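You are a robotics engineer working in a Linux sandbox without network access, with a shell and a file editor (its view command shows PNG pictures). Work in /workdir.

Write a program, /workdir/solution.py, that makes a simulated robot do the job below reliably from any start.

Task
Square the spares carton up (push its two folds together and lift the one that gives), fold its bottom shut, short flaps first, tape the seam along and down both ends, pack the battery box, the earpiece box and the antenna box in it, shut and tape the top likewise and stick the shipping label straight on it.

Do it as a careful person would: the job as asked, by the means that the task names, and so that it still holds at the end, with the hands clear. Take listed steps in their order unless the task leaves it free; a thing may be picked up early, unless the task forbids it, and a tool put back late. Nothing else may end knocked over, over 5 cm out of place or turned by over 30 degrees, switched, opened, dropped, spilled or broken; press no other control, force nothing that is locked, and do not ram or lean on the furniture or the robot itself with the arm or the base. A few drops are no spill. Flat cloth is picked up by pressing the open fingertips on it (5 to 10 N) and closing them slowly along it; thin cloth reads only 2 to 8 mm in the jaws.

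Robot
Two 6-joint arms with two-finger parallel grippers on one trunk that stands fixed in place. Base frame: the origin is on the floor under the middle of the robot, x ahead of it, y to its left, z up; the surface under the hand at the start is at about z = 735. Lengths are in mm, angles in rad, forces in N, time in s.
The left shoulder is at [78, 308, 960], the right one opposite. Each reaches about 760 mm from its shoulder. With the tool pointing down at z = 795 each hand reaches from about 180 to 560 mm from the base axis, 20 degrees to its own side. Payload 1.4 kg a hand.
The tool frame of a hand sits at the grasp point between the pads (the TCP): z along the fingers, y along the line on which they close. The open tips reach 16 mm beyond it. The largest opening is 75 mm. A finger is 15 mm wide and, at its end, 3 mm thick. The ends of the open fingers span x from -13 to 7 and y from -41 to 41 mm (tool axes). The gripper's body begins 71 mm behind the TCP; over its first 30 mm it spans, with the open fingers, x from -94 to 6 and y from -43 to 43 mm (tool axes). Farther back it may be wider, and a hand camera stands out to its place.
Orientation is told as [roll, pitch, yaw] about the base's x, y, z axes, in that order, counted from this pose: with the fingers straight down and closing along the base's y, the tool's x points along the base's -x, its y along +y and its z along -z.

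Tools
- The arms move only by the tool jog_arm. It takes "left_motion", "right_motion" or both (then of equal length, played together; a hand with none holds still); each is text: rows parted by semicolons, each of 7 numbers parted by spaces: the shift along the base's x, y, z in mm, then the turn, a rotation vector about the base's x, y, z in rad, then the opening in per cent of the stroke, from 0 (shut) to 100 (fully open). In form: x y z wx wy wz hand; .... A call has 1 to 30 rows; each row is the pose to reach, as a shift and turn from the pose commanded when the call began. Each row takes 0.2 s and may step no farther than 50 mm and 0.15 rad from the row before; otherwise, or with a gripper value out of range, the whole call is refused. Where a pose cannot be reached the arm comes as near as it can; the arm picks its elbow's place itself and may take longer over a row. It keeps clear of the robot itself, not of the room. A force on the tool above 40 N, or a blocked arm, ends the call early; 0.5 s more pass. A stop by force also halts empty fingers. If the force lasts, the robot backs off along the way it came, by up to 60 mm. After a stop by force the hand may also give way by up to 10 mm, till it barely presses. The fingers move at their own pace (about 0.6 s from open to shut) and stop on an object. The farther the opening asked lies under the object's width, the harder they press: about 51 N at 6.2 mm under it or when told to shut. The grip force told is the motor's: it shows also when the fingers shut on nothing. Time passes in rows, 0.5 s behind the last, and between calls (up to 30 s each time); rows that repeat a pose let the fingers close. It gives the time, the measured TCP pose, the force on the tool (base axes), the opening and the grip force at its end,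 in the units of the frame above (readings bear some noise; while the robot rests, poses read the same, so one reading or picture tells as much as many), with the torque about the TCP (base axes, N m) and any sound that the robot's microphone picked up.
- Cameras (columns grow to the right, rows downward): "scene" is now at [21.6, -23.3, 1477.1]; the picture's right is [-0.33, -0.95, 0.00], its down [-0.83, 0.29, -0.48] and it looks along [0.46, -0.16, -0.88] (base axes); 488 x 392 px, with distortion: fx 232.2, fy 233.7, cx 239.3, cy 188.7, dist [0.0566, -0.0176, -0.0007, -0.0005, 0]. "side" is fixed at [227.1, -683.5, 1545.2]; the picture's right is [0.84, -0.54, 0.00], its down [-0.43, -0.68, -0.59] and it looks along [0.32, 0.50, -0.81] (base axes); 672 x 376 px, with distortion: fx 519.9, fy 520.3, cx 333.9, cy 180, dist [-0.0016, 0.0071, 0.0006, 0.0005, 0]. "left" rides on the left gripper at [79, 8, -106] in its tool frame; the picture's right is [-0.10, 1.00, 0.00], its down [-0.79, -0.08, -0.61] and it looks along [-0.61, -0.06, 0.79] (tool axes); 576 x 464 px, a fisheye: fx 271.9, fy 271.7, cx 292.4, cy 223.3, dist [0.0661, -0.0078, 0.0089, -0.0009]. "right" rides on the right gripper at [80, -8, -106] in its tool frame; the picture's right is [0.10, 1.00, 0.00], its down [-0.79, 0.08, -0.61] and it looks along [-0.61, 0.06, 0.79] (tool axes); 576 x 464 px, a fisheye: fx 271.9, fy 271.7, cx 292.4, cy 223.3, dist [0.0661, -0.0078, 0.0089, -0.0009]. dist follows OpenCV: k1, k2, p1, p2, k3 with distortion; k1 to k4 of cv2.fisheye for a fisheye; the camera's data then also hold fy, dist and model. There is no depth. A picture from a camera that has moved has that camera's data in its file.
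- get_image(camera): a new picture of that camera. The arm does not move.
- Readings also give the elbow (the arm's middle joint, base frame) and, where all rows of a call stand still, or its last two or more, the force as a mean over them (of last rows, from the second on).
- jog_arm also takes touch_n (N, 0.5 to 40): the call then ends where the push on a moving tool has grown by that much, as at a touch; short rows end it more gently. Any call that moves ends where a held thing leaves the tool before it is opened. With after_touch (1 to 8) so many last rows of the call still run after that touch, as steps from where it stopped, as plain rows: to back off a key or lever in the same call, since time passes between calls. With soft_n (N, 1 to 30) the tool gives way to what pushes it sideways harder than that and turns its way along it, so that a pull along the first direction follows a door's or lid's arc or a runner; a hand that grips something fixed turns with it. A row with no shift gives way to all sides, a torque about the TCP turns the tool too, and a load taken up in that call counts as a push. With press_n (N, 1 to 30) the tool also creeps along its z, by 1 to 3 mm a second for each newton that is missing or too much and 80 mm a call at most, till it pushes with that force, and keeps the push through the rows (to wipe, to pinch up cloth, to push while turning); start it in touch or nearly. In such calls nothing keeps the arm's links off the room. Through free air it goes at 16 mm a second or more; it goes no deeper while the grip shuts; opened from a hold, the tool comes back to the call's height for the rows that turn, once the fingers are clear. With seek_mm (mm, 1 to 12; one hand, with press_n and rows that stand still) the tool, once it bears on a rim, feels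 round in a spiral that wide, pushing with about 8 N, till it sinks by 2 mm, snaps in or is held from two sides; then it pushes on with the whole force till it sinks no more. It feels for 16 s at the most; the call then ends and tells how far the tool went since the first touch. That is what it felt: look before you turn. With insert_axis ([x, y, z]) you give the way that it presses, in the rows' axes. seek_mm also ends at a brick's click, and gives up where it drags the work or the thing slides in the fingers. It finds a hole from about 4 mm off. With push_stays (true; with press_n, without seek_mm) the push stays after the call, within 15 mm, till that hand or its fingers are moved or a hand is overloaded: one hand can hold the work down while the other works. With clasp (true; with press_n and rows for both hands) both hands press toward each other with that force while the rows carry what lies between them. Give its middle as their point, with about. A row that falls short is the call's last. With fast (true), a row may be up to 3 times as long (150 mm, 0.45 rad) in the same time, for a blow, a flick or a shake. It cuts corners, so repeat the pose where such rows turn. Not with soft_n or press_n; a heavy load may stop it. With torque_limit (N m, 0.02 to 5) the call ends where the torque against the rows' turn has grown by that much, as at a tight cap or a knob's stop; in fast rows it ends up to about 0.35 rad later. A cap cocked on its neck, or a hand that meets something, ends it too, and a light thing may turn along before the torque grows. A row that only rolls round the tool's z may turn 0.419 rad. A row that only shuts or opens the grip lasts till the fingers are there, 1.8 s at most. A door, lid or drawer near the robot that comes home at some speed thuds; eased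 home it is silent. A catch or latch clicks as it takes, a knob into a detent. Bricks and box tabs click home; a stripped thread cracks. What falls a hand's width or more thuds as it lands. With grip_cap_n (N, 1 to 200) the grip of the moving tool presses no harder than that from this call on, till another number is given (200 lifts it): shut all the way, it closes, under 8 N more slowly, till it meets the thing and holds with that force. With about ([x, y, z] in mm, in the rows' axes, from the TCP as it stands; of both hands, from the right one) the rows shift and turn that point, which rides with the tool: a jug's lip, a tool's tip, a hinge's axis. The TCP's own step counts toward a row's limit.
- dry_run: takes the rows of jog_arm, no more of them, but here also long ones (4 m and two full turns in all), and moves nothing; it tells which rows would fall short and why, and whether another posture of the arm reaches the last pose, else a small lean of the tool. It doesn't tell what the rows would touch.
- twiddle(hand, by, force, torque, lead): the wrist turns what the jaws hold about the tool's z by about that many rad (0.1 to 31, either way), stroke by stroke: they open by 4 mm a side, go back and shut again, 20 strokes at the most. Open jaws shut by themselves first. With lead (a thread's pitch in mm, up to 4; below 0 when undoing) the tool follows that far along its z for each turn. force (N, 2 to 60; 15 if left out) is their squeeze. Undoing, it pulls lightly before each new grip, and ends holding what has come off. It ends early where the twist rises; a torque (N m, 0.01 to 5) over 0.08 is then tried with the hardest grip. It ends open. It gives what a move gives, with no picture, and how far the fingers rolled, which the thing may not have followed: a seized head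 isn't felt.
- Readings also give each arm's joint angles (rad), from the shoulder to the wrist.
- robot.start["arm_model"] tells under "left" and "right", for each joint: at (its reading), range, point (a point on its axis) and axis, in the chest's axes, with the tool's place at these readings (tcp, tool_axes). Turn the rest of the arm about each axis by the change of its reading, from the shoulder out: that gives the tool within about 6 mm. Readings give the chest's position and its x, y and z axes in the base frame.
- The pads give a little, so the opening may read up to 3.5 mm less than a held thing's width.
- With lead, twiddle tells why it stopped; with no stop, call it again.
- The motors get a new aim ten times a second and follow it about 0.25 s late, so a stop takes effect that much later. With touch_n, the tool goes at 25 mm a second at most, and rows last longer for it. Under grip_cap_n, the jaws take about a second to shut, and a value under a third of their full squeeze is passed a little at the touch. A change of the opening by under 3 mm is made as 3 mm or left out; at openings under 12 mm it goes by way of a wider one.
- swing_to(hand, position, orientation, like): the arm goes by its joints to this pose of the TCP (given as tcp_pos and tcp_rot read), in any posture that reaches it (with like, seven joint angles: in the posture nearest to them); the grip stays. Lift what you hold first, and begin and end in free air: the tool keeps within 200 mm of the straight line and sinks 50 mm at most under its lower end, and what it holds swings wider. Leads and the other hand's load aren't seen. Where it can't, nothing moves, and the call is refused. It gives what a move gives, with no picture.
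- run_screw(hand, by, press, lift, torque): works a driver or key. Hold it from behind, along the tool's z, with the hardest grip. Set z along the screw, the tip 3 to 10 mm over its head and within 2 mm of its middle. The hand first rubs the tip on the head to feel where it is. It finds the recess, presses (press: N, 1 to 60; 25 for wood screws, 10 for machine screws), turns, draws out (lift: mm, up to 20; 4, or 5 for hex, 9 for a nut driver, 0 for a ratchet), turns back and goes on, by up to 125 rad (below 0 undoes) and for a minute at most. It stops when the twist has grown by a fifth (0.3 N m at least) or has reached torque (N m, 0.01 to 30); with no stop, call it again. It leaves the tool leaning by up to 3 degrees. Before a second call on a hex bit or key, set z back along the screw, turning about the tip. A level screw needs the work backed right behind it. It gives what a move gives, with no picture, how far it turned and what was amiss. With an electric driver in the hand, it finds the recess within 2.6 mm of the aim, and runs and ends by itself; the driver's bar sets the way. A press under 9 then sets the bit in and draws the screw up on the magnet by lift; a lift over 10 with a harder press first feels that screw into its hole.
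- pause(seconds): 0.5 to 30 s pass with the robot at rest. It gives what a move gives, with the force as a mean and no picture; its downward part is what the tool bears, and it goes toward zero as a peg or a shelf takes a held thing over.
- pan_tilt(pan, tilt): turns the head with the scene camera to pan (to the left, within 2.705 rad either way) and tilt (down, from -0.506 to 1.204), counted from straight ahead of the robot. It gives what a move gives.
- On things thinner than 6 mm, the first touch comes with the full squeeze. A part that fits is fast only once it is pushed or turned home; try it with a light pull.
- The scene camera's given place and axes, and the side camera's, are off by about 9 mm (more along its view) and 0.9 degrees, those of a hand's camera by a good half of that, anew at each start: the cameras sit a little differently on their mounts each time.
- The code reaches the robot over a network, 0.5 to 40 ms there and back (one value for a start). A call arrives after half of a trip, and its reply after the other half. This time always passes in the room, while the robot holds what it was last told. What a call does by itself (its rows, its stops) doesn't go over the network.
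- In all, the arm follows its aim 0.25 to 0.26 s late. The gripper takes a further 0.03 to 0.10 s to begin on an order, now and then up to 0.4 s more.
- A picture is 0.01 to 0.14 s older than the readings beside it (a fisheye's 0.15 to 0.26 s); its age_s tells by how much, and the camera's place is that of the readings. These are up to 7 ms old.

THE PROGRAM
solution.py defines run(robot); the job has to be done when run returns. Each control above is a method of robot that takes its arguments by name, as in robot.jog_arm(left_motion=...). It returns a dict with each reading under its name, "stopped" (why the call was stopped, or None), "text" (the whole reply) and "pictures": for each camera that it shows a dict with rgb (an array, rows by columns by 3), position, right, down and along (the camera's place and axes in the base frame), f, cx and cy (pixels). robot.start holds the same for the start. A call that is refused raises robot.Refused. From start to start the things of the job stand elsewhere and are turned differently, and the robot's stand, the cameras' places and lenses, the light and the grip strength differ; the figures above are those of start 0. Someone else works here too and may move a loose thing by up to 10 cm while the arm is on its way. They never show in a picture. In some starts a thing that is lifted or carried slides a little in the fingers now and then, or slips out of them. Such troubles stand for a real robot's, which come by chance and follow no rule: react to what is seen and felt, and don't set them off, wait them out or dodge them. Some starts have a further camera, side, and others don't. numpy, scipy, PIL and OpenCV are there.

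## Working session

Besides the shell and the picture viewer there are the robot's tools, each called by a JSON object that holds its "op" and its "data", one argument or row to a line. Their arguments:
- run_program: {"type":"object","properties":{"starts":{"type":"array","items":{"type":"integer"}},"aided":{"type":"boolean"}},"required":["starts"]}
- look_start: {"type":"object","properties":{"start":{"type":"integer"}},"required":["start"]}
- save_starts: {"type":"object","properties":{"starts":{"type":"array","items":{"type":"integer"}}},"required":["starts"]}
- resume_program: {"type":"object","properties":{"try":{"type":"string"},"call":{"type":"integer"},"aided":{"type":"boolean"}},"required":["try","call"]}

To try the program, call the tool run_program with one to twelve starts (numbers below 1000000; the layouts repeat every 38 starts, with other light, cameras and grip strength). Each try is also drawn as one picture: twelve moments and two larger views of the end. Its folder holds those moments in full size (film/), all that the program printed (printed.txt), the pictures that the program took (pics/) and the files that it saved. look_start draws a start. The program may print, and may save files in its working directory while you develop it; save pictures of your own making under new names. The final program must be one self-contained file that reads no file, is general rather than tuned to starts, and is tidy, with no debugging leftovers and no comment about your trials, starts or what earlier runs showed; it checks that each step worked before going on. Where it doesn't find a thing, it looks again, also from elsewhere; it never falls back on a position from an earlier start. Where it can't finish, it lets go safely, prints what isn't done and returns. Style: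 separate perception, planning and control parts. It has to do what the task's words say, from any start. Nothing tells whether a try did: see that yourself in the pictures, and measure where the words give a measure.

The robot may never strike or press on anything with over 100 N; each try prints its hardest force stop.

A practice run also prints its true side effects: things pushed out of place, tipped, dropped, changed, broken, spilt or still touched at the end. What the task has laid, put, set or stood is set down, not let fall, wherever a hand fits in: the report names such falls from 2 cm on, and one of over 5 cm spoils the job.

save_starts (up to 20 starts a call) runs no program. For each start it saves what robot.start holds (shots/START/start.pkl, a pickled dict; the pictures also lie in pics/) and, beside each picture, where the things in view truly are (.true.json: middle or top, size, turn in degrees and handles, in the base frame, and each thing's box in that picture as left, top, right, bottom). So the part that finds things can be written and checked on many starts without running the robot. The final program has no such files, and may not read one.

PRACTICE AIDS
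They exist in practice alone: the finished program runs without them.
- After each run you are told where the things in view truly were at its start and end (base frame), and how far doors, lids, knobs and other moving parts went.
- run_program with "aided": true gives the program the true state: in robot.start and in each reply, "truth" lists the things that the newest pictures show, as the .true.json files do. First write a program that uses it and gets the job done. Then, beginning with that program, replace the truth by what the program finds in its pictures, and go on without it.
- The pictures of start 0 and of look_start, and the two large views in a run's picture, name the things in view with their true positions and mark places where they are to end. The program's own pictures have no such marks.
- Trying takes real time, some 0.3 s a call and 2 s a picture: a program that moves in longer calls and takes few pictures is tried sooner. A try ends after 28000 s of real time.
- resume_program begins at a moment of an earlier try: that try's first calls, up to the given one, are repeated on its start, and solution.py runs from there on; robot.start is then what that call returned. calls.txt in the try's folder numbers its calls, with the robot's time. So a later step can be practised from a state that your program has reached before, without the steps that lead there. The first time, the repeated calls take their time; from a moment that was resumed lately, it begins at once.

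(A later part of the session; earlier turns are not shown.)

```bash
cd /workdir/src; sed -n 331,700p planning.py
```

```text
    p, R = tips - TIP * R[:, None, :, 2], np.repeat(R[:, None], 3, 1)
    middles, radii = arm_balls('left', solve('left', p[:, -1], R[:, -1])[0], tool_balls(grip))
    radii = radii + np.r_[[45] * 9, [25] * 2, [8] * (len(radii) - 11)]
    other = taping_way(carton, [], stations).balls(tool_balls(30, gun_balls(TAPING_GRASP)))
    limit = np.minimum((other.gap(middles) - radii).min(-1) / 30, room_ease('left', p, R, HAND_BALLS, [carton.body()])) + 0.5
    return best_way('left', p, R, tool_balls(grip), obstacles, limit, liking)


def seam_holding_way(carton, obstacles):
    """Open fingers hold one long flap each, while the tape is started."""
    along, tilt = grid((-78, -70), (55, 60, 65))
    return holding_way(carton, np.c_[along, 0 * along, 0 * along + 10], carton.R @ attitude(tilt, 0), 100, TAPING[:5],
                       obstacles, -np.abs(tilt - 60) / 20)


def side_holding_way(carton, obstacles):
    """Shut fingers bear on the back of the top, so that the carton stands the roller's push on its left end."""
    along, tilt, toward = grid((-45, -30, -10, 10, 40), (60, 70, 78), range(-120, -30, 10))
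    return holding_way(carton, np.c_[along, 0 * along + 66, 0 * along + 10], attitude(tilt, toward), 0, TAPING[6:],
                       obstacles, -np.abs(along + 30) / 200)


# ----------------------------------------------------------------------------------------------------------------------
# Turning the carton over

TALL_HALF = vec(HALF_LONG, HALF_WIDE, 92.5)             # with one end's flaps folded and the other's straight
CLASP = vec(0, -66, 72.5)                               # from its middle to the line that the fingertips clasp
ROLLING = (  # the roll, the share of the way, the shift along b, the height over the table, the downward push
    (0, 0, 0, 0, 0), (12, 0, 0, 0, 0), (25, 0, 0, 0, 0), (40, 0.2, 0, 3, 0), (56, 0.6, 0, 14, 0), (56, 1, -40, 10, 0),
    (57, 1, -35, 0, 0), (66, 1, -5, 0, 0), (78, 1, 5, 0, 0.5), (90, 1, 0, 0, 1.5), (90, 1, 0, 0, 4), (100, 1, 27, 0, 4),
    (110, 1, 54, 0, 4), (120, 1, 80, 0, 3), (135, 1, 112, 0, 1), (150, 1, 132, 0, 0), (165, 1, 142, 0, 0),
    (180, 1, 144, 0, 0.5))
HAND_CORNERS = np.c_[np.r_[grid((-94, -44, 6), (-43, 43), (-71, -101)).T, vec((99, 0, -106), (79, -25, -100), (79, 25, -100))],
                     np.zeros(15)]


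def rolling_blocks(carton, goal):
    """The carton at each row of ROLLING."""
    start, end = carton.at(0, CLASP[1]) * vec(1, 1, 0), goal.at(0, -78) * vec(1, 1, 0)
    blocks = []
    for roll, share, shift, up, _ in ROLLING:
        axes = carton.toward(goal, share).R @ rx(-roll)
        height = TABLE + up + np.abs(axes[2]) @ TALL_HALF
        clasped = start + (end - start) * share + shift * goal.b
        blocks.append(Block((clasped - axes @ CLASP) * vec(1, 1, 0) + height * EZ, axes, TALL_HALF))
    return blocks


def clasping_way(hand, blocks, obstacles):
    """Shut fingers press on an end wall with their flank, which grips, while the carton rolls between them."""
    inward = TOWARD_MIDDLE[hand] * EX
    pitch, reach, roll = grid(range(-90, 91, 6), (0.48, 0.53, 0.58, 0.63), (-20, -10, 0, 10, 20, 160, 170, 180, 190, 200))
    held = rx(pitch) @ attitude(np.degrees(np.arcsin(reach)), heading(inward), roll + 90)
    held = held[(np.abs(inward @ held)[:, 1] > 0.77) | (held[:, 2, 2] < -0.75)]
    R = np.stack([frame(EZ, block.R[:, 0]) @ held for block in blocks])
    p = np.array([block.middle + block.R @ (CLASP - 126 * inward) for block in blocks])[:, None] - 13 * R[..., 2]
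    limit = [2 * room_ease(hand, p[i, :, None], R[i, :, None], HAND_CORNERS, [block]) for i, block in enumerate(blocks)]
    return gliding_way(hand, p, R, lowered(obstacles, 12), np.array(limit))


# ----------------------------------------------------------------------------------------------------------------------
# Packing

GRASP_TILT, ENTRY_TILT, GRIP_HEIGHT = 33.0, 48.0, 11.0
GRIP_OFFSET = {'battery box': 30.0, 'earpiece box': 20.0, 'antenna box': 40.0}  # from a box's middle to the fingertips
LANES = {'battery box': -34.0, 'earpiece box': 34.0, 'antenna box': 0.0}        # across the carton


def box_grasps(box, shifts):
    """For each shift of the box, two ways round: the poses over it and on it, as (2 n, 2, 3) and (2 n, 2, 3, 3)."""
    yaws = box.yaw + np.tile((0, 180), len(shifts))
    tips = box.at(0, 0, GRIP_HEIGHT) + np.repeat(shifts, 2, 0) + GRIP_OFFSET[box.name] * rz(yaws)[:, :, 0]
    R = np.repeat(attitude(GRASP_TILT, yaws)[:, None], 2, 1)
    return tips[:, None] + vec(70, 0)[:, None] * EZ - TIP * R[..., 2], R


def grasping_way(box, obstacles):
    return best_way('left', *box_grasps(box, ZERO[None]), tool_balls(100), lowered(obstacles, 14))


def packing_aim(carton, along, across, z, grip=None, push=None):
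    """The left fingertips in or over the open carton; the hand is steep inside it and tilts to reach high over it."""
    R = carton.R @ attitude(np.interp(z, (800, 965), (GRASP_TILT, ENTRY_TILT)), 0)
    return tip_aim(carton.at(along, across, z - carton.rim), R, grip, push)


def packing_way(carton, obstacles):
    stations = ((55, 0, 965), (55, 0, 880), (55, 0, 800), (35, -34, 755), (35, 34, 755))
    return way_through('left', [packing_aim(carton, *s) for s in stations], tool_balls(60), lowered(obstacles, 14))


# ----------------------------------------------------------------------------------------------------------------------
# Labelling

LABEL_LANE, LABEL_GRIP = 43.0, -40.0                    # across the carton's top; the fingertips along the label
PEELING = (  # the fingertips along the label and above it, and the change of the hand's tilt
    (-85, 5, 0), (-60, -4, 0), (LABEL_GRIP, -4, 0), (-55, -1, -1), (-80, 4, -4), (-110, 11, -7), (-140, 26, -10),
    (-140, 96, -10))
LAYING = (  # the fingertips along the carton and above its rim, and the hand's tilt
    (-30, 110, 72), (-30, 65, 72), (-33, 50, 72), (-37, 35, 70), (-40, 22, 66), (LABEL_GRIP, 12, 62),
    (LABEL_GRIP, 16, 62), (-62, 21, 62), (-120, 36, 62))


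def labelling_ways(feeder, carton, obstacles):
    """The ways through PEELING and LAYING for one hold on the label, with the jaws closing up and down."""
    ways = []
    for tilt, askew, roll in product((70, 75, 80), (0, -12, 12, -24, 24, -36, 36), (90, -90)):
        along, up, change = np.transpose(PEELING)
        tips = feeder.world(np.c_[along, 0 * along, FEEDER_TOP - TABLE + up])[None]
        R = feeder.R @ attitude(tilt + change, askew, roll)
        peeling = tip_way('left', tips, R, tool_balls(30), obstacles + [carton.body()])
        along, up, tilts = np.transpose(LAYING)
        tips = carton.world(np.c_[along, 0 * along + LABEL_LANE, up])[None]
        laying = tip_way('left', tips, carton.R @ attitude(tilts, askew, roll), SHUT_HAND, obstacles + feeder.blocks())
        liking = min(peeling.score, laying.score, 0.5) - abs(askew) / 200 - (tilt - 70) / 100 + 0.01 * (roll > 0)
        ways.append((liking, peeling, laying))
    return max(ways, key=lambda way: way[0])[1:]


# ======================================================================================================================
# Planning: where on the table each step is done
# ======================================================================================================================

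ENOUGH = 0.45


def choose(candidates, scores):
    """The first candidate whose scores are all good enough, or else the one whose worst score is best."""
    best, best_score = None, -np.inf
    for candidate in candidates:
        score = ENOUGH
        for part in scores(candidate):
            score = min(score, part)
            if score <= best_score:
                break
        else:
            best, best_score = candidate, score
            if score >= ENOUGH:
                break
    return best, best_score


def around(thing, xs, ys, yaws, weight=5.0):
    """The thing with these shifts and turns, the least changed first."""
    changes = sorted(product(xs, ys, yaws), key=lambda change: norm(vec(*change) * vec(1, 1, weight)))
    return [replace(thing, x=thing.x + x, y=thing.y + y, yaw=thing.yaw + yaw) for x, y, yaw in changes]


def outline(faces, count=10):
    share = np.linspace(0, 1, count, endpoint=False)[:, None, None, None]
    return (faces * (1 - share) + np.roll(faces, -1, 1) * share).reshape(-1, 3)


def room(things, blocks):
    """The least gap between these things and the blocks."""
    points = np.concatenate([outline(thing.faces()) for thing in things])
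    return min((block.gap(points).min() for block in blocks), default=999.0)


def swept(*stops):
    return [a.toward(b, share) for a, b in zip(stops, stops[1:]) for share in (0.25, 0.5, 0.75, 1)]


class Layout:
    """The spots for the steps, chosen for the arms' reach and for the things that must stay where they are."""

    def __init__(self, table, fixed, gun, flat):
        self.table, self.fixed, self.home, self.start = table, fixed, gun, flat
        self.scores = {}
        self.gun = self.settle(around(Gun(table.x + 170, table.y - 890, 42), range(-60, 181, 20), range(-20, 181, 20), (-6, 0, 8, 16)), self.gun_scores)
        self.fixed = fixed + self.gun.blocks()
        aside = np.clip(table.y - 300, -75, 0)              # where the boxes have little room, the work moves right
        near = around(Tube(450, min(-110, table.y - 440), -90), range(-60, 121, 20), range(-100, 101, 20), (-10, 0, 10))
        self.flat = self.settle([flat] * (abs(flat.yaw + 90) < 12) + near, self.flat_scores)
        shifts = range(-40, 121, 20), range(-120, 61, 15)
        self.standing = self.settle(around(Carton(450, -120 + 0.7 * aside, -57), *shifts, (-10, -5, 0, 5)), self.standing_scores)
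        self.packing = self.settle(around(Carton(430, -115, -60, RIM_UPRIGHT), *shifts, (-12, -6, 0, 6, 12)),
                                   self.packing_scores)
        self.taping = {rim: self.settle(around(Carton(490, -145 + 0.5 * aside, -41, rim), range(-80, 41, 20), range(-100, 61, 20),
                                               range(-20, 11, 5)), self.taping_scores)
                       for rim in (RIM_BOTTOM_UP, RIM_UPRIGHT)}
        self.rolling = self.settle(around(Carton(460, -120 + 0.7 * aside, -56).shut(), *shifts, (-10, -5, 0, 5)), self.rolling_scores)

    def settle(self, candidates, scores):
        spot, self.scores[scores.__name__ + str(len(self.scores))] = choose(candidates, scores)
        return spot

    @property
    def obstacles(self):
        return self.fixed + self.table.blocks()

    def gun_scores(self, gun):
        yield (self.table.inside(gun.at(*Gun.BALANCE)) - 70) / 60
        yield room([self.home.toward(gun, share) for share in (0.5, 1)], self.fixed) / 40
        yield room([gun], self.start.blocks()) / 40
        yield gun_way(gun, self.obstacles).score + 0.1
        yield gun_moving_way(gun, gun, self.obstacles).score + 0.1
        yield gun_moving_way(self.home, gun, self.obstacles).score + 0.35

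    def flat_scores(self, tube):
        yield (self.table.inside(np.array([tube.at(-150), tube.at(320)])).min() - 50) / 60
        yield room([tube, replace(tube, angle=135)], self.fixed) / 40
        yield from (way.score for way in squaring_ways(tube, self.obstacles))
        standing = Carton(max(450, self.table.x + 90), min(-120, tube.y + 30), -57)
        yield tipping_way(tube, standing, self.obstacles).score + 0.2

    def carton_scores(self, carton):
        yield (self.table.inside(carton.origin) - 55) / 70
        yield room([carton], self.fixed) / 50

    def short_flap_scores(self, carton):
        yield short_folding_way(replace(carton, right=85), 'left', self.obstacles).score + 0.15
        yield short_folding_way(carton, 'right', self.obstacles).score + 0.15

    def standing_scores(self, carton):
        yield from self.carton_scores(carton)
        yield from self.short_flap_scores(carton)
        yield tipping_way(self.flat, carton, self.obstacles).score + 0.2
        yield towing_way(carton, carton, self.obstacles).score

    def taping_scores(self, carton):
        yield from self.carton_scores(carton)
        yield room([carton], self.home.blocks()) / 50
        yield taping_way(carton, self.obstacles).score + 0.1
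        yield seam_holding_way(carton, self.obstacles).score + 0.1
        yield side_holding_way(carton, self.obstacles).score + 0.1
        yield towing_way(carton, carton, self.obstacles).score + 0.1
        yield from (long_folding_way(carton, side, self.obstacles).score + 0.15 for side in LONG_FLAPS)

    def packing_scores(self, carton):
        yield from self.carton_scores(carton)
        yield (self.table.inside(carton.at(HALF_LONG, -165)) + 10) / 60
        yield packing_way(carton, self.obstacles).score + 0.1
        yield from self.short_flap_scores(carton)
        blocks = rolling_blocks(Carton(0, 0, 0).put(carton), carton)[5::3]
        yield room(blocks, self.fixed) / 50
        yield from (clasping_way(hand, blocks, self.obstacles).score + 0.2 for hand in HANDS)

    def rolling_scores(self, carton):
        yield from self.carton_scores(carton)
        blocks = rolling_blocks(carton, self.packing)[:6]
        yield room(blocks, self.fixed) / 50
        yield from (clasping_way(hand, blocks[::2], self.obstacles).score + 0.2 for hand in HANDS)
        ways = shut_dragging_ways(self.taping[RIM_BOTTOM_UP], carton, self.obstacles)
        yield from (way.score + 0.2 for way in ways.values())

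    def next_stop(self, flat):
        """Where to drag the flat carton next: to its spot, or half way if it would turn far or brush something."""
        def scores(stop):
            yield (self.table.inside(stop.at(Tube.WALL / 2)) - 60) / 60
            yield (room(swept(flat, stop, self.flat), self.fixed) + 10) / 40

        if abs(wrapped(flat.yaw - self.flat.yaw)) < 45 and room(swept(flat, self.flat), self.fixed) > 0:
            return self.flat
        return choose(around(flat.toward(self.flat, 0.5), range(-120, 41, 20), range(-60, 91, 30), [0]), scores)[0]

    def keep_out(self):
        """The room that the carton and the left fingers take up low over the table, all through the job."""
        spots = [self.standing, self.taping[RIM_BOTTOM_UP], self.rolling, self.packing, self.taping[RIM_UPRIGHT]]
        cartons = [carton.body() for carton in [self.standing] + swept(*spots)]
        tubes = [tube.blocks()[0] for tube in swept(self.start, self.next_stop(self.start), self.flat)]
        leaning = [self.flat.block((-50, 0, 20), (100, Tube.HALF_DEEP, 20))]
        fingers = [squaring_ways(self.flat, self.obstacles)[0].balls(SHUT_HAND, -14),
                   self.packing.block((-135, 45, -80), (20, 40, 20))]
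        return cartons + tubes + leaning + fingers + rolling_blocks(self.rolling, self.packing)[::2]


def box_gaps(box, shifts, obstacles):
    """The least gap between the box and the obstacles, for each shift of the box."""
    rim = outline(box.faces()[5:], 5)
    points = np.r_[rim, rim - box.size[2] * EZ] + shifts[..., None, :]
    return np.min([obstacle.gap(points).min(-1) for obstacle in obstacles], 0)


def parking_places(box, keep_out, obstacles, table):
    """The best shifts of a box, with their costs: out of the way, on the table, within reach and not far."""
    shifts = grid(range(-360, 301, 15), range(-120, 301, 15), [0]).T
    shifts = shifts[(table.inside(box.origin + shifts) > 30) | ~shifts.any(-1)]
    grasp = ease('left', *box_grasps(box, shifts), tool_balls(100), lowered(obstacles, 14)).reshape(-1, 2).max(-1)
    passing = box_gaps(box, shifts[:, None] * np.linspace(0.15, 1, 6)[:, None], obstacles).min(-1)
    moved = shifts.any(-1)
    lacks = (np.maximum(14 + 14 * moved - box_gaps(box, shifts, keep_out), 0) + np.maximum(8 - passing, 0) * moved
             + 100 * np.maximum(0.25 + 0.2 * moved - grasp, 0))
    costs = norm(shifts) + 100 * moved + 20 * lacks
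    best = np.argsort(costs)[:90]
    return shifts[best], costs[best]


def parking_moves(boxes, keep_out, obstacles, table):
    """The boxes that have to be dragged aside, each with its goal, in an order that keeps them off one another."""
    shifts, costs = zip(*(parking_places(box, keep_out, obstacles, table) for box in boxes))
    shares = np.linspace(0.15, 1, 6)[:, None]

    def spread(values, *axes):
        return np.expand_dims(values.T if axes[0] > axes[-1] else values, tuple(set(range(len(boxes))) - set(axes)))

    def hindrance(i, j):
        """For box i moving before box j."""
        first = box_gaps(boxes[i], shifts[i][:, None] * shares, boxes[j].blocks()).min(-1)
        second = box_gaps(boxes[j], shifts[j][:, None] * shares - shifts[i][:, None, None], boxes[i].blocks())
        wanted = 24 + 10 * (shifts[i].any(-1)[:, None] | shifts[j].any(-1))
        lacks = np.maximum(8 - first, 0)[:, None] + np.maximum(8 - second.min(-1), 0) + np.maximum(wanted - second[..., -1], 0)
        return spread(20 * lacks, i, j)

    numbers = range(len(boxes))
    hindrances = {pair: hindrance(*pair) for pair in permutations(numbers, 2)}
    alone = sum(spread(costs[i], i) for i in numbers)
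    totals = {order: alone + sum(hindrances[pair] for pair in combinations(order, 2)) for order in permutations(numbers)}
    order = min(totals, key=lambda order: totals[order].min())
    picks = np.unravel_index(totals[order].argmin(), alone.shape)
    return [(boxes[i], boxes[i].shifted(shifts[i][picks[i]])) for i in order if shifts[i][picks[i]].any()]
```

```bash
cd /workdir/src; cat control.py eyes.py
```

```text
from planning import *

# ======================================================================================================================
# Control
# ======================================================================================================================

STIFFNESS = 1000 * vec(80, 80, 80, 10, 10, 10)          # of the joints, in N mm for one rad
RESTS = {'left': (vec(330, 380, 1000), vec(200, 560, 1000)), 'right': (vec(300, -540, 1000), vec(130, -640, 1000))}


class Load:
    """In tool axes: the point that a hand pushes with, and the balance point, weight and balls of what it holds."""

    def __init__(self, point=ZERO, balance=ZERO, weight=0.0, balls=None):
        self.point, self.balance, self.weight, self.balls = point, balance, weight, balls

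    def wrench(self, R, push):
        lift = self.weight * EZ
        return np.r_[push + lift, np.cross(R @ self.point, push) + np.cross(R @ self.balance, lift)]


class Arms:
    """Moves the arms. Their joints are springs, so a hand exerts a force by being sent beyond where it is to be."""

    def __init__(self, robot):
        self.robot, self.state = robot, robot.start
        self.things, self.sounds, self.unsure = {}, '', set(HANDS)
        self.sent, self.aims, self.loads = {}, {}, dict.fromkeys(HANDS, Load())
        for hand in HANDS:
            self.accept(hand, min(100.0, self.width(hand) / STROKE))

    def accept(self, hand, grip):
        """Takes the place where a hand is for the place where it was sent."""
        self.sent[hand], self.aims[hand] = self.pose(hand), Aim(*self.pose(hand), grip, ZERO)

    def pose(self, hand):
        turn = Rotation.from_euler('xyz', self.state[hand + '_tcp_rot']).as_matrix()
        return vec(*self.state[hand + '_tcp_pos']), turn @ DOWN

    def point(self, hand, in_tool=TIP * EZ):
        p, R = self.pose(hand)
        return p + R @ in_tool

    def joints(self, hand):
        return solve(hand, *self.pose(hand))[0]

    def width(self, hand):
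        return self.state[hand + '_width']

    def force(self, hand):
        """What the hand exerts, by how far its joints are bent."""
        joints, R, load = self.joints(hand), self.pose(hand)[1], self.loads[hand]
        levers = jacobian(hand, joints).T
        torques = STIFFNESS * (solve(hand, *self.sent[hand])[0] - joints) - levers @ load.wrench(R, ZERO)
        levers = levers[:, :3] + np.cross(levers[:, 3:], R @ load.point)
        trust = vec(1, 1, 1, 6, 6, 6)
        return np.linalg.lstsq(levers * trust[:, None], torques * trust, rcond=None)[0]

    def tool(self, hand, grip=None):
        return tool_balls(self.width(hand) / STROKE if grip is None else grip, self.loads[hand].balls)

    def balls(self, hands, extra):
        covers = [arm_balls(hand, self.joints(hand), self.tool(hand)) for hand in hands]
        middles, radii = (np.concatenate(part) for part in zip(*covers))
        return Balls(middles, radii + extra * np.where(radii > 30, 1.5, 1))

    def obstacles(self, *without):
        return [block for name, thing in self.things.items() if name not in without for block in thing.blocks()]

    def command(self, hand, aim):
        joints, margin = solve(hand, aim.p, aim.R)
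        if margin < -0.02:
            raise Failed(f'the {hand} hand cannot reach {aim.p.round()}')
        joints = joints + jacobian(hand, joints).T @ self.loads[hand].wrench(aim.R, aim.push) / STIFFNESS
        return tool_pose(hand, np.clip(joints, LOWEST + vec(0, 0, 0.25, 0, 0, 0) + 0.01, HIGHEST - 0.01))

    def call(self, control, **arguments):
        try:
            self.state = getattr(self.robot, control)(**arguments)
        except self.robot.Refused as refusal:
            raise Failed(f'{control} was refused: {refusal}') from refusal
        self.sounds += f" {self.state.get('heard', '')}"

    def pause(self, seconds):
        self.call('pause', seconds=seconds)

    def play(self, aims, **options):
        """Plays lists of aims of equal length, one list for a hand."""
        rows, last = [], self.sent
        for now in zip(*aims.values()):
            goals = {hand: self.command(hand, aim) for hand, aim in zip(aims, now)}
            parts = 1 + int(max(max(norm(p - last[hand][0]) / 48, norm(rotvec(R @ last[hand][1].T)) / 0.145)
                                for hand, (p, R) in goals.items()))
            rows += [{hand: (between(last[hand], goals[hand], part / parts), aim) for hand, aim in zip(aims, now)}
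                     for part in range(1, parts + 1)]
            last = goals
        for first in range(0, len(rows), 30):
            self.send(rows[first:first + 30], options)

    def send(self, rows, options):
        def text(hand, pose, aim):
            p, R = self.sent[hand]
            return ' '.join(f'{number:.4f}' for number in (*pose[0] - p, *rotvec(pose[1] @ R.T), aim.grip))

        motions = {hand + '_motion': '; '.join(text(hand, *row[hand]) for row in rows) for hand in rows[0]}
        self.call('jog_arm', **motions, **options)
        trouble = self.state['stopped'] or next((key for key in self.state if 'out of reach' in key), None)
        for hand, (pose, aim) in rows[-1].items():
            self.sent[hand], self.aims[hand] = pose, aim
            if trouble:
                self.accept(hand, rows[0][hand][1].grip)
                self.unsure.add(hand)
        if trouble:
            raise Failed(f'a move ended early: {trouble}')

    def go(self, step=25.0, turn=0.1, rise=4.0, cap=None, **hands):
        """Straight moves through aims, for one hand or both in step. step, turn, rise: mm, rad and N for a row."""
        ways = {hand: [way] if isinstance(way, Aim) else list(way) for hand, way in hands.items()}
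        rows = {hand: [self.aims[hand]] for hand in ways}
        for i in range(max(map(len, ways.values()))):
            legs = {hand: (rows[hand][-1], way[min(i, len(way) - 1)].after(rows[hand][-1])) for hand, way in ways.items()}
            count = 1 + int(0.999 * max(max(norm(b.p - a.p) / step, norm(rotvec(b.R @ a.R.T)) / turn,
                                            norm(b.push - a.push) / rise) for a, b in legs.values()))
            for hand, (a, b) in legs.items():
                rows[hand] += [Aim(*between((a.p, a.R), (b.p, b.R), share), b.grip, a.push + (b.push - a.push) * share)
                               for share in np.arange(1, count + 1) / count]
        self.play({hand: aims[1:] for hand, aims in rows.items()}, **({'grip_cap_n': cap} if cap else {}))

    def jaws(self, hand, *grips, cap=None):
        self.go(cap=cap, **{hand: [Aim(grip=grip) for grip in grips]})

    def travel(self, hand, goal, step=45.0, turn=0.14):
        """Takes a hand through free air to an aim, round what stands in the way."""
        last = self.aims[hand]
        goal = replace(goal.after(last), push=ZERO)
        self.command(hand, goal)
        way = route(hand, solve(hand, last.p, last.R)[0], solve(hand, goal.p, goal.R)[0],
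                    self.tool(hand, max(last.grip, goal.grip)), self.obstacles() + [self.balls([OTHER[hand]], 15)])
        if way is None:
            raise Failed(f'the {hand} arm has no free way to {goal.p.round()}')
        fine = np.vstack([np.linspace(a, b, 60) for a, b in zip(way, way[1:])])
        p, R = tool_pose(hand, fine)
        lengths = np.maximum(norm(np.diff(p, axis=0)) / step, norm(np.diff(R.reshape(-1, 9), axis=0)) / 1.414 / turn)
        passed = np.r_[0, np.cumsum(lengths)]
        marks = np.linspace(0, passed[-1], int(passed[-1]) + 2)[1:]
        joints = np.column_stack([np.interp(marks, passed, angles) for angles in fine.T])
        self.play({hand: [Aim(*tool_pose(hand, row), goal.grip, ZERO) for row in joints]})

    def rest(self, hands=HANDS, wide=False):
        """Takes the hands out of the head camera's view, the one with more room first."""
        def room_of(hand):
            return clearance(hand, self.joints(hand), self.tool(hand), self.obstacles())

        for hand in sorted(hands, key=room_of, reverse=True):
            goal = Aim(RESTS[hand][wide], attitude(20, 0))
            if norm(self.aims[hand].p - goal.p) > 1:
                self.travel(hand, goal)
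            if hand in self.unsure:
                self.call('swing_to', hand=hand, position=goal.p.tolist(), like=list(self.state[hand + '_joint angles']),
                          orientation=Rotation.from_matrix(goal.R @ DOWN).as_euler('xyz').tolist())
                self.sent[hand], self.aims[hand] = (goal.p, goal.R), goal.after(self.aims[hand])
                self.unsure.remove(hand)

    def let_go(self, hand):
        """Ends a hand's push, opens it if it grips, and draws it back and up as far as it can reach."""
        self.loads[hand] = Load()
        aim = self.aims[hand]
        grip = 60 if aim.grip < 5 and self.width(hand) > 1 else aim.grip
        self.go(**{hand: [Aim(push=ZERO), *[Aim(grip=min(100, max(grip, self.width(hand) / STROKE + 15)))] * 3]})
        aim = self.aims[hand]
        for back, up in ((40, 70), (40, 40), (60, 10), (0, 40)):
            goal = aim.p - back * aim.R[:, 2] + up * EZ
            if aim.p[2] < 990 and ease(hand, goal[None, None], aim.R[None, None], self.tool(hand), [])[0] > 0:
                return self.go(step=15, **{hand: Aim(goal)})
from perception import *
from control import *

# ======================================================================================================================
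# Looking
# ======================================================================================================================

GAZES = ((-0.08, 1.15), (-0.4, 1.05), (0.25, 1.1))      # the head's pan and tilt, in rad


class Eyes:
    """Takes pictures and looks for things in them, from other poses if need be."""

    def __init__(self, robot, arms):
        self.robot, self.arms, self.gaze, self.mount = robot, arms, None, None

    def picture(self, gaze=GAZES[0]):
        if gaze != self.gaze:
            self.arms.call('pan_tilt', pan=gaze[0], tilt=gaze[1])
            self.gaze = gaze
        return Picture(self.robot.get_image(camera='scene')['pictures']['scene'], self.arms.balls(HANDS, 13), self.mount)

    def hand_picture(self, hand):
        p, R = self.arms.pose(hand)
        fingers = self.arms.tool(hand)[len(HAND_BALLS):]
        return Picture(self.robot.get_image(camera=hand)['pictures'][hand], Balls(p + fingers[:, :3] @ R.T, fingers[:, 3]))

    def search(self, finder, hands=HANDS):
        """What the finder makes of a picture, with these hands out of the way; None if no view shows it."""
        for wide in (False, True)[:1 + bool(hands)]:
            self.arms.rest(hands, wide)
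            for gaze in GAZES:
                found = finder(self.picture(gaze))
                if found is not None:
                    return found
        return None

    def find(self, name, finder, hands=HANDS):
        """Searches for a thing, and notes it for the arms to keep clear of."""
        thing = self.search(finder, hands)
        if thing is None:
            raise Failed(f'the {name} was not found')
        self.arms.things[name] = thing
        return thing

    def calibrate(self):
        self.arms.rest()
        mounts = [mount for mount in (find_mount(self.picture(gaze)) for gaze in GAZES[::-1]) if mount]
        if mounts:
            shifts, turns = zip(*mounts)
            self.mount = np.mean(shifts, 0), Rotation.from_matrix(turns).mean().as_matrix()

    def confirm(self, name, colour, hand=None):
        """With a hand about to take it: makes sure that nobody has moved a thing."""
        picture, thing = self.hand_picture(hand) if hand else self.picture(), self.arms.things[name]
        if has_moved(picture, thing, colour):
            raise Failed(f'the {name} is not where it was')
```

```bash
cd /workdir/src; cat job.py
```

```text
from eyes import *

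# ======================================================================================================================
# The steps of the job
# ======================================================================================================================

FINGERTIPS = Load(TIP * EZ)


def workable(way, what):
    if way.score <= 0:
        raise Failed(f'the {way.hand} arm has no room to {what}')
    return way


class Job:
    """Each step looks first, and returns True if it finds its work done; else it does the next part of that work."""

    def __init__(self, robot):
        self.arms = Arms(robot)
        self.eyes = Eyes(robot, self.arms)
        self.things = self.arms.things
        self.layout = self.grasp = None
        self.unfolded, self.packed = set(), []

    def plan(self):
        """What is to be done, the step that does it, and how many turns it may take."""
        return [('look the table over', self.survey, 2),
                ('move the tape gun aside', lambda: self.move_gun(self.layout.gun), 5),
                ('square the carton up', self.square_up, 18),
                ('stand the carton on end', self.stand_up, 5),
                ('fold the bottom shut', lambda: self.fold_shut(self.layout.standing), 18),
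                ('tape the bottom', self.tape, 5),
                ('turn the carton over', self.turn_over, 9),
                ('pack the boxes', self.pack, 14),
                ('fold the top shut', lambda: self.fold_shut(self.layout.packing), 18),
                ('tape the top', self.tape, 5),
                ('stick the label on', self.label, 5),
                ('put the tape gun back', lambda: self.move_gun(self.layout.home), 5)]

    def repeat(self, step, turns):
        for _ in range(turns):
            try:
                if step():
                    return True
            except Failed as trouble:
                print(f'Trouble: {trouble}.')
                self.let_go()
        return False

    def let_go(self):
        """Sets the gun down if it is held, and frees both hands."""
        for part in (self.put_gun_back, lambda: self.arms.let_go('left'), lambda: self.arms.let_go('right')):
            try:
                part()
            except Failed as trouble:
                print(f'Trouble: {trouble}.')

    @property
    def carton(self):
        return self.things['carton']

    @property
    def table(self):
        return self.things['table']

    def around(self, hand, *without):
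        """What a hand that works alone has to keep clear of."""
        return self.arms.obstacles(*without) + [self.arms.balls([OTHER[hand]], 15)]

    # Looking ----------------------------------------------------------------------------------------------------------

    def survey(self):
        self.eyes.calibrate()
        table = self.eyes.find('table', find_table)
        leaflet = self.eyes.search(lambda picture: find_leaflet(picture, table))
        if leaflet:
            self.things['leaflet'] = leaflet
        self.see_feeder()
        fixed = self.arms.obstacles('table', 'gun', 'carton')
        self.layout = Layout(table, fixed, self.see_gun(), self.see_flat())
        self.see_boxes()
        return True

    def see_feeder(self):
        guess = Feeder(self.table.x + 350, self.table.y - 170, 0)
        return self.eyes.find('feeder', lambda picture: find_feeder(picture, guess, 200, self.table))

    def see_gun(self):
        guess = Gun(self.table.x + 210, self.table.y - 820, 0)
        return self.eyes.find('gun', lambda picture: find_gun(picture, guess, 200, range(-48, 97, 8), self.table))

    def see_flat(self):
        guess = Tube(self.table.x + 190, self.table.y - 430, -90)
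        return self.eyes.find('carton', lambda picture: find_flat(picture, guess, 200, range(-180, 0, 6), self.table))

    def see_box(self, name):
        guess = Box(self.table.x + 190, self.table.y - 190, 0, name)
        return self.eyes.find(name, lambda picture: find_box(picture, guess, 300, self.table))

    def see_boxes(self):
        return [self.see_box(name) for name in BOX_SIZES if name not in self.packed]

    def see_carton(self, *guesses, reach=120, turn=20, hands=HANDS):
        """The carton in the likeliest of these states, each given with its doubts."""
        return self.eyes.find('carton', lambda picture: find_likeliest(picture, guesses, reach, turn, self.table), hands)

    def see_lying(self):
        return self.see_carton((self.carton, {'angle': (2, 15, 30, 45, 60, 75, 85, 95, 105, 120)}))

    def see_standing(self):
        doubts = {side: range(-15, 106, 10) for side in self.unfolded}
        self.unfolded = set()
        return self.see_carton((self.carton, doubts))

    # Moving things on the table ---------------------------------------------------------------------------------------

    def drag(self, ways, name, colour, force):
        """The hands bear on a thing with their fingertips and take it along."""
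        def aims(stations, push):
            return {hand: [way.aim(i, 0, -push * EZ) for i in stations] for hand, way in ways.items()}

        for hand, way in ways.items():
            self.arms.loads[hand] = FINGERTIPS
            self.arms.travel(hand, workable(way, f'drag the {name}').aim(0, 0))
        self.eyes.confirm(name, colour, 'left' if len(ways) == 1 else None)
        last = len(ways['left'].p) - 1
        self.arms.go(step=12, **aims([1], 0))
        self.arms.go(rise=2.5, **aims([1, 1], force))
        self.arms.go(step=10, turn=0.05, **aims(range(2, last), force))
        self.arms.go(step=15, **aims([last - 1, last], 0))
        self.arms.loads.update(dict.fromkeys(ways, Load()))

    def park_box(self, keep_out):
        """Drags one box out of the way or into reach; False if none needs it."""
        boxes = self.see_boxes()
        moves = parking_moves(boxes, keep_out, self.arms.obstacles('table', *BOX_SIZES), self.table)
        if moves:
            box, goal = moves[0]
            self.drag({'left': box_dragging_way(box, goal, self.around('left', box.name))}, box.name, box.name, 4)
        return bool(moves)

    def pinch(self, way):
        """The left hand comes down over an upright flap and shuts on it."""
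        self.arms.travel('left', way.aim(0, 60))
        self.arms.go(step=15, left=way.aim(1))
        self.arms.jaws('left', 30, 10, 0, 0, 0)
        self.check_pinch()

    def check_pinch(self):
        if not 1 < self.arms.width('left') < 7:
            raise Failed('the flap is not between the fingers')

    def unpinch(self):
        self.arms.go(left=[Aim(grip=grip, push=ZERO) for grip in (15, 30, 45, 60)])
        aim = self.arms.aims['left']
        self.arms.go(step=15, left=Aim(aim.p - 45 * aim.R[:, 2] + 15 * EZ))

    def tow(self, spot):
        way = workable(towing_way(self.carton, spot, self.around('left', 'carton')), 'tow the carton')
        self.pinch(way)
        self.things['carton'] = self.carton.put(spot)
        self.arms.go(step=10, turn=0.04, left=[way.aim(i, push=0.8 * EZ) for i in (2, 3)])
        self.unpinch()

    # The tape gun -----------------------------------------------------------------------------------------------------

    def take_gun(self, way):
        gun = self.things['gun']
        self.arms.travel('right', workable(way, 'take the tape gun').aim(0, 60))
        self.eyes.confirm('gun', 'gun', 'right')
        self.arms.go(step=15, right=way.aim(1))
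        self.arms.go(cap=200, right=[Aim(grip=grip) for grip in (40, 30, 0, 0, 0)])
        if not 17 < self.arms.width('right') < 27:
            raise Failed("the tape gun's handle is not between the fingers")
        self.grasp, self.gun_spot = gun.R.T @ way.R[1], self.things.pop('gun')
        self.arms.loads['right'] = Load((Gun.ROLLER - Gun.GRIP) @ self.grasp, (Gun.BALANCE - Gun.GRIP) @ self.grasp,
                                        Gun.WEIGHT, gun_balls(self.grasp))
        self.arms.go(step=10, right=Aim(way.p[1] + 25 * EZ))

    def put_gun(self, spot):
        p, R = spot.world(Gun.GRIP), spot.R @ self.grasp
        self.arms.go(turn=0.08, right=Aim(p + 25 * EZ, R))
        self.arms.go(step=8, right=Aim(p))
        self.arms.loads['right'], self.things['gun'], self.grasp = Load(), spot, None
        self.arms.go(right=[Aim(), Aim(), Aim(grip=30), Aim(grip=45), Aim(grip=60), Aim(), Aim(p + 70 * EZ)])

    def put_gun_back(self):
        if self.grasp is not None and self.arms.width('right') < 10:
            self.grasp = None
        if self.grasp is not None:
            spot = self.gun_spot
            self.arms.go(right=[Aim(push=ZERO), Aim(self.arms.aims['right'].p + 20 * EZ)])
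            self.arms.travel('right', Aim(spot.world(Gun.GRIP) + 70 * EZ, spot.R @ self.grasp))
            self.put_gun(spot)

    def move_gun(self, spot):
        gun = self.see_gun()
        if gun.near(spot, 22, 9):
            return True
        self.take_gun(gun_moving_way(gun, spot, self.around('right', 'gun')))
        self.put_gun(spot)

    # Squaring the carton up -------------------------------------------------------------------------------------------

    def square_up(self):
        tube = self.see_lying()
        if tube.angle > 84:
            return True
        if tube.angle < 10:
            if self.park_box(self.layout.keep_out()):
                return False
            if not tube.near(self.layout.flat, 18, 6):
                stop = self.layout.next_stop(tube)
                self.drag(flat_dragging_ways(tube, stop, self.arms.obstacles('carton')), 'carton', 'brown', 5)
                self.things['carton'] = tube.put(stop)
                return False
        for way in squaring_ways(tube, self.arms.obstacles('carton')):
            workable(way, 'square the carton up')
        self.raise_wall(tube)
        self.overfold(tube)

    def raise_wall(self, tube):
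        """Pushes the two folds together and lifts the one that gives."""
        arms, rows = self.arms, [row for row in RAISING if row[0] > min(tube.angle, 85) - 4]
        angle, force, lag, lean = rows[0]
        down = -2 * EZ
        arms.travel('left', backing_aim(tube, 25, 60))
        arms.travel('right', raising_aim(tube, angle, 25, lag - 60, lean))
        self.eyes.confirm('carton', 'brown')
        for out, push, step in ((18, 0, 20), (2, 2, 10), (2, min(8, force), 10)):
            arms.go(step=step, rise=2, left=backing_aim(tube, out, 2, push=push * tube.a + down),
                    right=raising_aim(tube, angle, out, lag + 3, lean, -push * tube.a + down * (angle < 10)))
        for angle, force, lag, lean in rows:
            arms.go(step=4 if angle < 12 else 10, rise=2.5, left=Aim(push=force * tube.a - 3 * EZ),
                    right=raising_aim(tube, angle, 2 + 0.4 * lag, lag, lean, -force * tube.a))
            if (arms.point('right') - arms.point('left')) @ tube.a < 2 * Tube.HALF_FLOOR + Tube.WALL * cos(angle) - 45:
                raise Failed('a fingertip slipped off its fold')

    def overfold(self, tube):
        """Holds the wall far beyond square for a while, so that it springs back to square."""
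        arms = self.arms
        arms.go(turn=0.07, left=backing_aim(tube, 3, 3, 1.5, 2 * tube.a - 3 * EZ))
        arms.go(step=10, right=[overfolding_aim(tube, angle, 2) for angle in (100, 110, 118)] + [overfolding_aim(tube, 120, 1, 3)])
        p = arms.aims['left'].p
        arms.go(step=15, left=[Aim(push=ZERO), Aim(p - 40 * tube.a + 30 * EZ), Aim(p - 120 * tube.a + 200 * EZ)])
        arms.go(step=10, right=overfolding_aim(tube, 133, 1, 3))
        arms.pause(30)
        arms.go(step=10, right=[overfolding_aim(tube, angle) for angle in range(130, 60, -10)])
        arms.go(right=Aim(arms.aims['right'].p + 30 * tube.a + 50 * EZ))
        self.things['carton'] = replace(tube, angle=92)

    def stand_up(self):
        """Pinches the upper bottom flap, and stands the carton on its top flaps."""
        arms, spot = self.arms, self.layout.standing
        if isinstance(self.carton, Carton):
            self.see_carton((spot, {}), (self.layout.flat.toward(spot, 0.5), {'angle': (80, 90, 100)}), turn=30)
        if isinstance(self.carton, Carton):
            return True
        way = workable(tipping_way(self.carton, spot, self.around('left', 'carton')), 'stand the carton up')
        arms.travel('left', way.aim(0, 70))
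        arms.go(step=15, left=[way.aim(1)] + [Aim(grip=25)] * 3)
        self.things['carton'] = spot
        arms.go(left=[Aim(*between((way.p[1], way.R[1]), (way.p[2], way.R[2]), share), grip)
                      for share, grip in ((0.25, 18), (0.5, 12), (0.75, 6), (1, 0), (1, 0), (1, 0))])
        self.check_pinch()
        arms.go(step=12, turn=0.05, left=[way.aim(i, push=row[4] * EZ) for i, row in enumerate(TIPPING[1:], 3)])
        arms.go(step=15, left=[Aim(grip=grip, push=ZERO) for grip in (8, 16, 24, 32, 40)] + [way.aim(-1)])

    # Folding flaps ----------------------------------------------------------------------------------------------------

    def fold_shut(self, folding_spot):
        carton = self.see_standing()
        taping_spot = self.layout.taping[carton.rim]
        standing = [side for side in SHORT_FLAPS if getattr(carton, side) < 76]
        if standing:
            way = short_folding_way(carton, standing[0], self.around('right', 'carton'))
            if way.score < 0.2 and not carton.near(folding_spot, 15, 4):
                self.tow(folding_spot)
            else:
                self.fold_short_flap(standing[0], workable(way, 'fold a short flap'))
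        elif carton.back < 30 and not carton.near(taping_spot, 20, 5):
            self.tow(taping_spot)
        elif min(carton.back, carton.front) < 30:
            self.fold_long_flap('back' if carton.back < 30 else 'front')
        else:
            return True

    def fold_short_flap(self, side, way):
        """Bears the flap down far beyond flat, so that it springs back to flat."""
        arms, first = self.arms, 1 if getattr(self.carton, side) < 55 else 7
        hover = way.aim(0, 0) if first == 1 else Aim(way.p[first] + 30 * EZ, way.R[first], 0)
        arms.travel('right', hover)
        self.unfolded.add(side)
        arms.go(step=8, turn=0.06, right=[way.aim(i, 0, -np.interp(angle, (0, 25, 60, 90), (7, 6, 4.5, 3)) * EZ)
                                          for i, angle in enumerate(SHORT_FOLD) if i >= first])
        arms.pause(8)
        arms.go(right=[way.aim(i, push=ZERO) for i in range(len(SHORT_FOLD) - 2, 6, -1)] + [hover])
        self.things['carton'] = replace(self.carton, **{side: 85})

    def fold_long_flap(self, side):
        arms, outward = self.arms, self.carton.crease(side)[1][:, 0]
        way = workable(long_folding_way(self.carton, side, self.around('left', 'carton')), 'fold a long flap')
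        down = np.interp(LONG_FOLD, (0, 25, 60, 90), (10, 11, 8, 6)) + 8 * ramp(LONG_FOLD, 45, 60) * (side == 'front')
        inward = np.interp(LONG_FOLD, (0, 10, 20, 45), (0, 3, 3, 0))
        arms.travel('left', way.aim(0, 0))
        self.unfolded.update(LONG_FLAPS if side == 'front' else [side])
        arms.go(step=10, turn=0.07, left=[way.aim(i, 0, -down[i] * EZ - inward[i] * outward) for i in range(1, len(down))])
        arms.pause(4)
        arms.go(left=[Aim(push=ZERO), Aim(way.p[-1] + 45 * EZ + 5 * outward),
                      Aim(way.p[-1] + 95 * EZ + 15 * outward, way.R[-3])])
        self.things['carton'] = replace(self.carton, **{side: 52})

    # Taping -----------------------------------------------------------------------------------------------------------

    def tape(self):
        if self.carton.front > 70 or self.unfolded:
            carton = self.see_carton((self.carton.shut(), {}), (replace(self.carton, front=52, back=52), {}))
            self.unfolded = set()
            if min(carton.front, carton.back) > 80 and min(taped_shares(self.eyes.picture(), carton)) > 0.85:
                return True
        gun = self.see_gun()
        way = gun_way(gun, self.around('right', 'gun'))
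        if way.score < 0.1 and not gun.near(self.layout.gun, 22, 9):
            return self.move_gun(self.layout.gun) and False
        self.take_gun(way)
        self.arms.go(right=Aim(self.arms.aims['right'].p + 60 * EZ))
        self.hold_seam()
        Taping(self).run()
        self.put_gun_back()

    def hold_seam(self):
        way = workable(seam_holding_way(self.carton, self.arms.obstacles('carton')), 'hold the long flaps')
        self.arms.travel('left', way.aim(0, 100))
        self.unfolded.update(LONG_FLAPS)
        self.arms.go(step=12, left=[way.aim(1, push=-3 * EZ), way.aim(2, push=-21 * EZ)])
        if self.arms.point('left')[2] > self.carton.rim + 30:
            raise Failed('the long flaps do not go down')
        self.things['carton'] = self.carton.shut()
        self.see_carton((self.carton, {}), reach=32, turn=8, hands=())

    # Turning the carton over ------------------------------------------------------------------------------------------

    def turn_over(self):
        upright, bottom_up = self.layout.packing, self.layout.rolling
        carton = self.see_carton((bottom_up.put(self.carton), {}), (upright, {}), turn=25)
        if carton.rim == RIM_UPRIGHT:
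            return True
        if carton.near(bottom_up, 22, 8):
            self.roll(rolling_blocks(carton, upright))
        else:
            self.drag(shut_dragging_ways(carton, bottom_up, self.arms.obstacles('carton')), 'carton', 'brown', 5)
            self.things['carton'] = bottom_up

    def roll(self, blocks):
        """Clasps the end walls near the upper front edge, and rolls the carton over backward between the fingers."""
        def aims(stations, force):
            return {hand: [way.aim(i, 0, TOWARD_MIDDLE[hand] * force * blocks[i].R[:, 0] - ROLLING[i][4] * EZ)
                           for i in stations] for hand, way in ways.items()}

        def apart(i, out, up):
            return {hand: Aim(way.p[i] - TOWARD_MIDDLE[hand] * out * blocks[i].R[:, 0] + up * EZ, way.R[i], 0, ZERO)
                    for hand, way in ways.items()}

        arms, obstacles = self.arms, self.arms.obstacles('carton')
        ways = {hand: workable(clasping_way(hand, blocks, obstacles), 'turn the carton over') for hand in HANDS}
        for hand, aim in apart(0, 25, 0).items():
            arms.loads[hand] = Load(13 * EZ)
            arms.travel(hand, aim)
        arms.go(step=8, rise=2.5, **{hand: aims([0], 0)[hand] + aims([0], 10)[hand] for hand in HANDS})
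        for last in range(1, len(blocks)):
            if min(abs(arms.force(hand) @ blocks[last - 1].R[:, 0]) for hand in HANDS) < 2.5:
                raise Failed('the carton slipped out of the clasp')
            arms.go(step=12, turn=0.05, **aims([last], 10))
        arms.go(**aims([last], 0))
        arms.go(step=15, **apart(last, 30, 20))
        arms.loads.update(dict.fromkeys(HANDS, Load()))
        self.things['carton'] = self.layout.packing

    # Packing ----------------------------------------------------------------------------------------------------------

    def pack(self):
        waiting = [name for name in BOX_SIZES if name not in self.packed]
        if not waiting:
            return True
        carton, box = self.see_standing(), self.see_boxes()[0]
        if packing_way(carton, self.arms.obstacles('carton')).score < 0.15 and not carton.near(self.layout.packing, 12, 4):
            return self.tow(self.layout.packing)
        way = grasping_way(box, self.around('left', box.name))
        if way.score < 0.05 and self.park_box([carton.body()]):
            return False
        self.take_box(box, workable(way, f'take the {box.name}'))
        self.put_box(box, carton)

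    def take_box(self, box, way):
        arms, (length, width, height) = self.arms, box.size
        arms.travel('left', way.aim(0, min(100, (width + 26) / STROKE)))
        self.eyes.confirm(box.name, box.name, 'left')
        arms.go(step=12, left=way.aim(1))
        arms.jaws('left', *[0] * 8, cap=12)
        if abs(arms.width('left') - width) > 10:
            raise Failed(f'the {box.name} is not between the fingers')
        middles = box.world(grid((15 - length / 2, 0, length / 2 - 15), [0], [height / 2]).T)
        arms.loads['left'] = Load(balls=np.c_[(middles - way.p[1]) @ way.R[1], [width / 2 + 3] * 3])
        del self.things[box.name]
        arms.go(step=15, left=way.aim(0))

    def put_box(self, box, carton):
        def aims(*stations):
            return [packing_aim(carton, *station) for station in stations]

        arms, lane = self.arms, LANES[box.name]
        along = GRIP_OFFSET[box.name] + 4
        arms.travel('left', *aims((55, 0, 965)))
        arms.go(step=15, left=aims((55, 0, 880), (55, 0, 800), (along, lane, 795)))
        arms.go(step=8, left=aims((along, lane, 760), (along, lane, 753, None, -1.5 * EZ)))
        held = abs(arms.width('left') - box.size[1]) < 10
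        arms.loads['left'] = Load()
        arms.go(cap=200, left=[Aim(grip=(box.size[1] + 9) / STROKE)] * 4 + [Aim(push=ZERO)])
        arms.go(step=12, left=aims((along, lane, 800)))
        self.packed += [box.name] * held
        if held and len(self.packed) == 2:
            arms.go(step=8, left=[Aim(grip=0)] * 3 + aims((30, 0, 795), (30, 0, 757)))
            arms.jaws('left', 15, 30, 45, 60, 72, 72, 50, 40)
            arms.go(step=12, left=aims((30, 0, 800)))
        arms.go(step=18, left=aims((55, 0, 805), (55, 0, 965)))
        self.eyes.hand_picture('left')

    # Labelling --------------------------------------------------------------------------------------------------------

    def label(self):
        carton = self.see_carton((self.carton, {}))
        label = find_label(self.eyes.picture(), carton)
        if label:
            self.press_label(label)
            return True
        feeder = self.see_feeder()
        peeling, laying = labelling_ways(feeder, carton, self.arms.obstacles('feeder', 'carton'))
        arms = self.arms
        arms.travel('left', workable(peeling, 'take the label').aim(0, 30))
        arms.go(step=8, cap=200, left=[peeling.aim(1), peeling.aim(2)] + [Aim(grip=grip) for grip in (15, 8, 0, 0, 0)])
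        arms.go(step=8, left=[peeling.aim(i) for i in range(3, len(PEELING))])
        self.eyes.hand_picture('left')
        arms.loads['left'] = Load(balls=vec((0, 0, 50, 45), (0, 0, 85, 45)))
        arms.travel('left', workable(laying, 'lay the label').aim(0), step=30, turn=0.1)
        arms.go(step=5, left=[laying.aim(i) for i in range(1, 6)])
        arms.loads['left'] = Load()
        way = self.dab(carton.at(35, LABEL_LANE, 4))
        arms.go(step=4, left=[laying.aim(6, 14)] * 4 + [laying.aim(7), laying.aim(8)])
        arms.go(step=15, right=[Aim(push=ZERO), way.aim(-1)])

    def dab(self, point):
        """The right fingertips come down on a point and press on it."""
        way = workable(pressing_way('right', point[None], self.around('right', 'carton')), 'press the label')
        self.arms.travel('right', way.aim(0, 0))
        self.arms.go(step=8, right=[way.aim(1), way.aim(1, push=-8 * EZ), Aim()])
        return way

    def press_label(self, label):
        points = label.world(grid((46, 23, 0, -23, -46), [0], [label.z - TABLE]).T)
        way = workable(pressing_way('right', points, self.around('right', 'carton')), 'press the label')
        self.arms.travel('right', way.aim(0, 0))
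        for i in range(1, len(points) + 1):
            above = Aim(way.p[i] + 14 * EZ, way.R[i], 0, ZERO)
            self.arms.go(step=10, right=[above, way.aim(i), way.aim(i, push=-8 * EZ), Aim(), Aim(push=ZERO), above])
        self.arms.go(right=way.aim(-1))


class Taping:
    """One run of the gun: up the right end, along the seam and down the left end, where the blade cuts the tape."""

    def __init__(self, job):
        self.job, self.arms, self.carton, self.grasp, self.across = job, job.arms, job.carton, job.grasp, 0.0

    def aim(self, along, up, lean, inward=0.0, down=0.0):
        return roller_aim(self.carton, self.grasp, along, up, lean, self.across, inward * self.carton.a - down * EZ)

    def roller(self):
        return self.carton.local(self.arms.point('right', (Gun.ROLLER - Gun.GRIP) @ self.grasp))

    def move(self, *stations, step=8):
        """Goes through stations, and then steers against the roller's drift off the seam."""
        self.arms.sounds = ''
        self.arms.go(step=step, turn=0.05, rise=2.5, right=[self.aim(*station) for station in stations])
        self.across = np.clip(self.across - 0.6 * self.roller()[1], -25, 25)

    def sight(self):
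        """Finds where the roller really is, which the joints' readings don't tell well enough."""
        self.arms.travel('right', self.aim(90, 40, 14))
        expected = self.carton.world(self.roller())
        seen = self.job.eyes.search(lambda picture: find_roller(picture, self.carton, expected), hands=())
        if seen is None:
            raise Failed('the roller was not found')
        p, R = self.arms.pose('right')
        turn = Rotation.align_vectors([(seen - p) @ R], [(expected - p) @ R])[0].as_matrix()
        self.grasp = self.grasp @ turn.T

    def run(self):
        arms, carton = self.arms, self.carton
        wall, edge, low = HALF_LONG + ROLLER_RADIUS, HALF_LONG - 8, -50 if carton.rim == RIM_BOTTOM_UP else -44
        self.sight()
        self.move((wall + 30, 40, 14), (wall + 25, low - 4, 14), step=20)
        self.move((wall + 3, low - 3, 14), (wall, low, 14, -7))
        self.move((wall, -25, 14, -7))
        self.move((wall, -3, 16, -7))
        self.move((wall, -3, 16), (wall + 6, 26, 20), (edge, 24, 24))
        self.move((edge, 17, 26), (edge, 17, 26, 0, 8))
        for along, lean in ((90, 31), (50, 35)):
            self.move((along, 17, lean, -1, 8))
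        p = arms.aims['left'].p
        arms.go(left=[Aim(p - 20 * carton.a, push=ZERO), Aim(p + 25 * EZ - 80 * carton.a + 30 * carton.b)])
        way = workable(side_holding_way(carton, arms.obstacles('carton')), 'hold the carton')
        arms.travel('left', Aim(way.p[2] + 60 * EZ + 90 * carton.b - 40 * carton.a, way.R[2], 0))
        for along, lean in ((10, 37), (-35, 38), (-80, 41)):
            self.move((along, 17, lean, -1, 8))
        arms.go(left=[Aim(way.p[2] + 40 * EZ + 30 * carton.b), way.aim(2), way.aim(2, push=-18 * EZ)])
        self.move((-edge, 17, 41, -1, 8))
        self.move((-edge, 19, 41), (-wall - 14, 18, 42), (-wall - 12, -8, 43))
        self.move((-wall, -8, 43), (-wall, -8, 43, 6.5))
        self.move((-wall, -26, 43, 6.5))
        self.move((-wall, low, 44, 6.5))
        for lean in range(41, 25, -3):
            self.move((-wall, low, lean, 6.5))
            if 'snap' in arms.sounds:
                break
        self.move((-wall, low, lean), (-wall - 35, low + 8, 35), (-wall - 35, 50, 35), step=15)
        arms.go(left=[Aim(push=ZERO), Aim(way.p[2] + 30 * EZ + 40 * carton.b)])
        arms.rest(['left'])


def run(robot):
    job = Job(robot)
    plan = job.plan()
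    while plan and job.repeat(*plan[0][1:]):
        plan.pop(0)
    if plan:
        print('Not done:', '; '.join(what for what, _, _ in plan))
    job.repeat(lambda: job.arms.rest() or True, 2)
```

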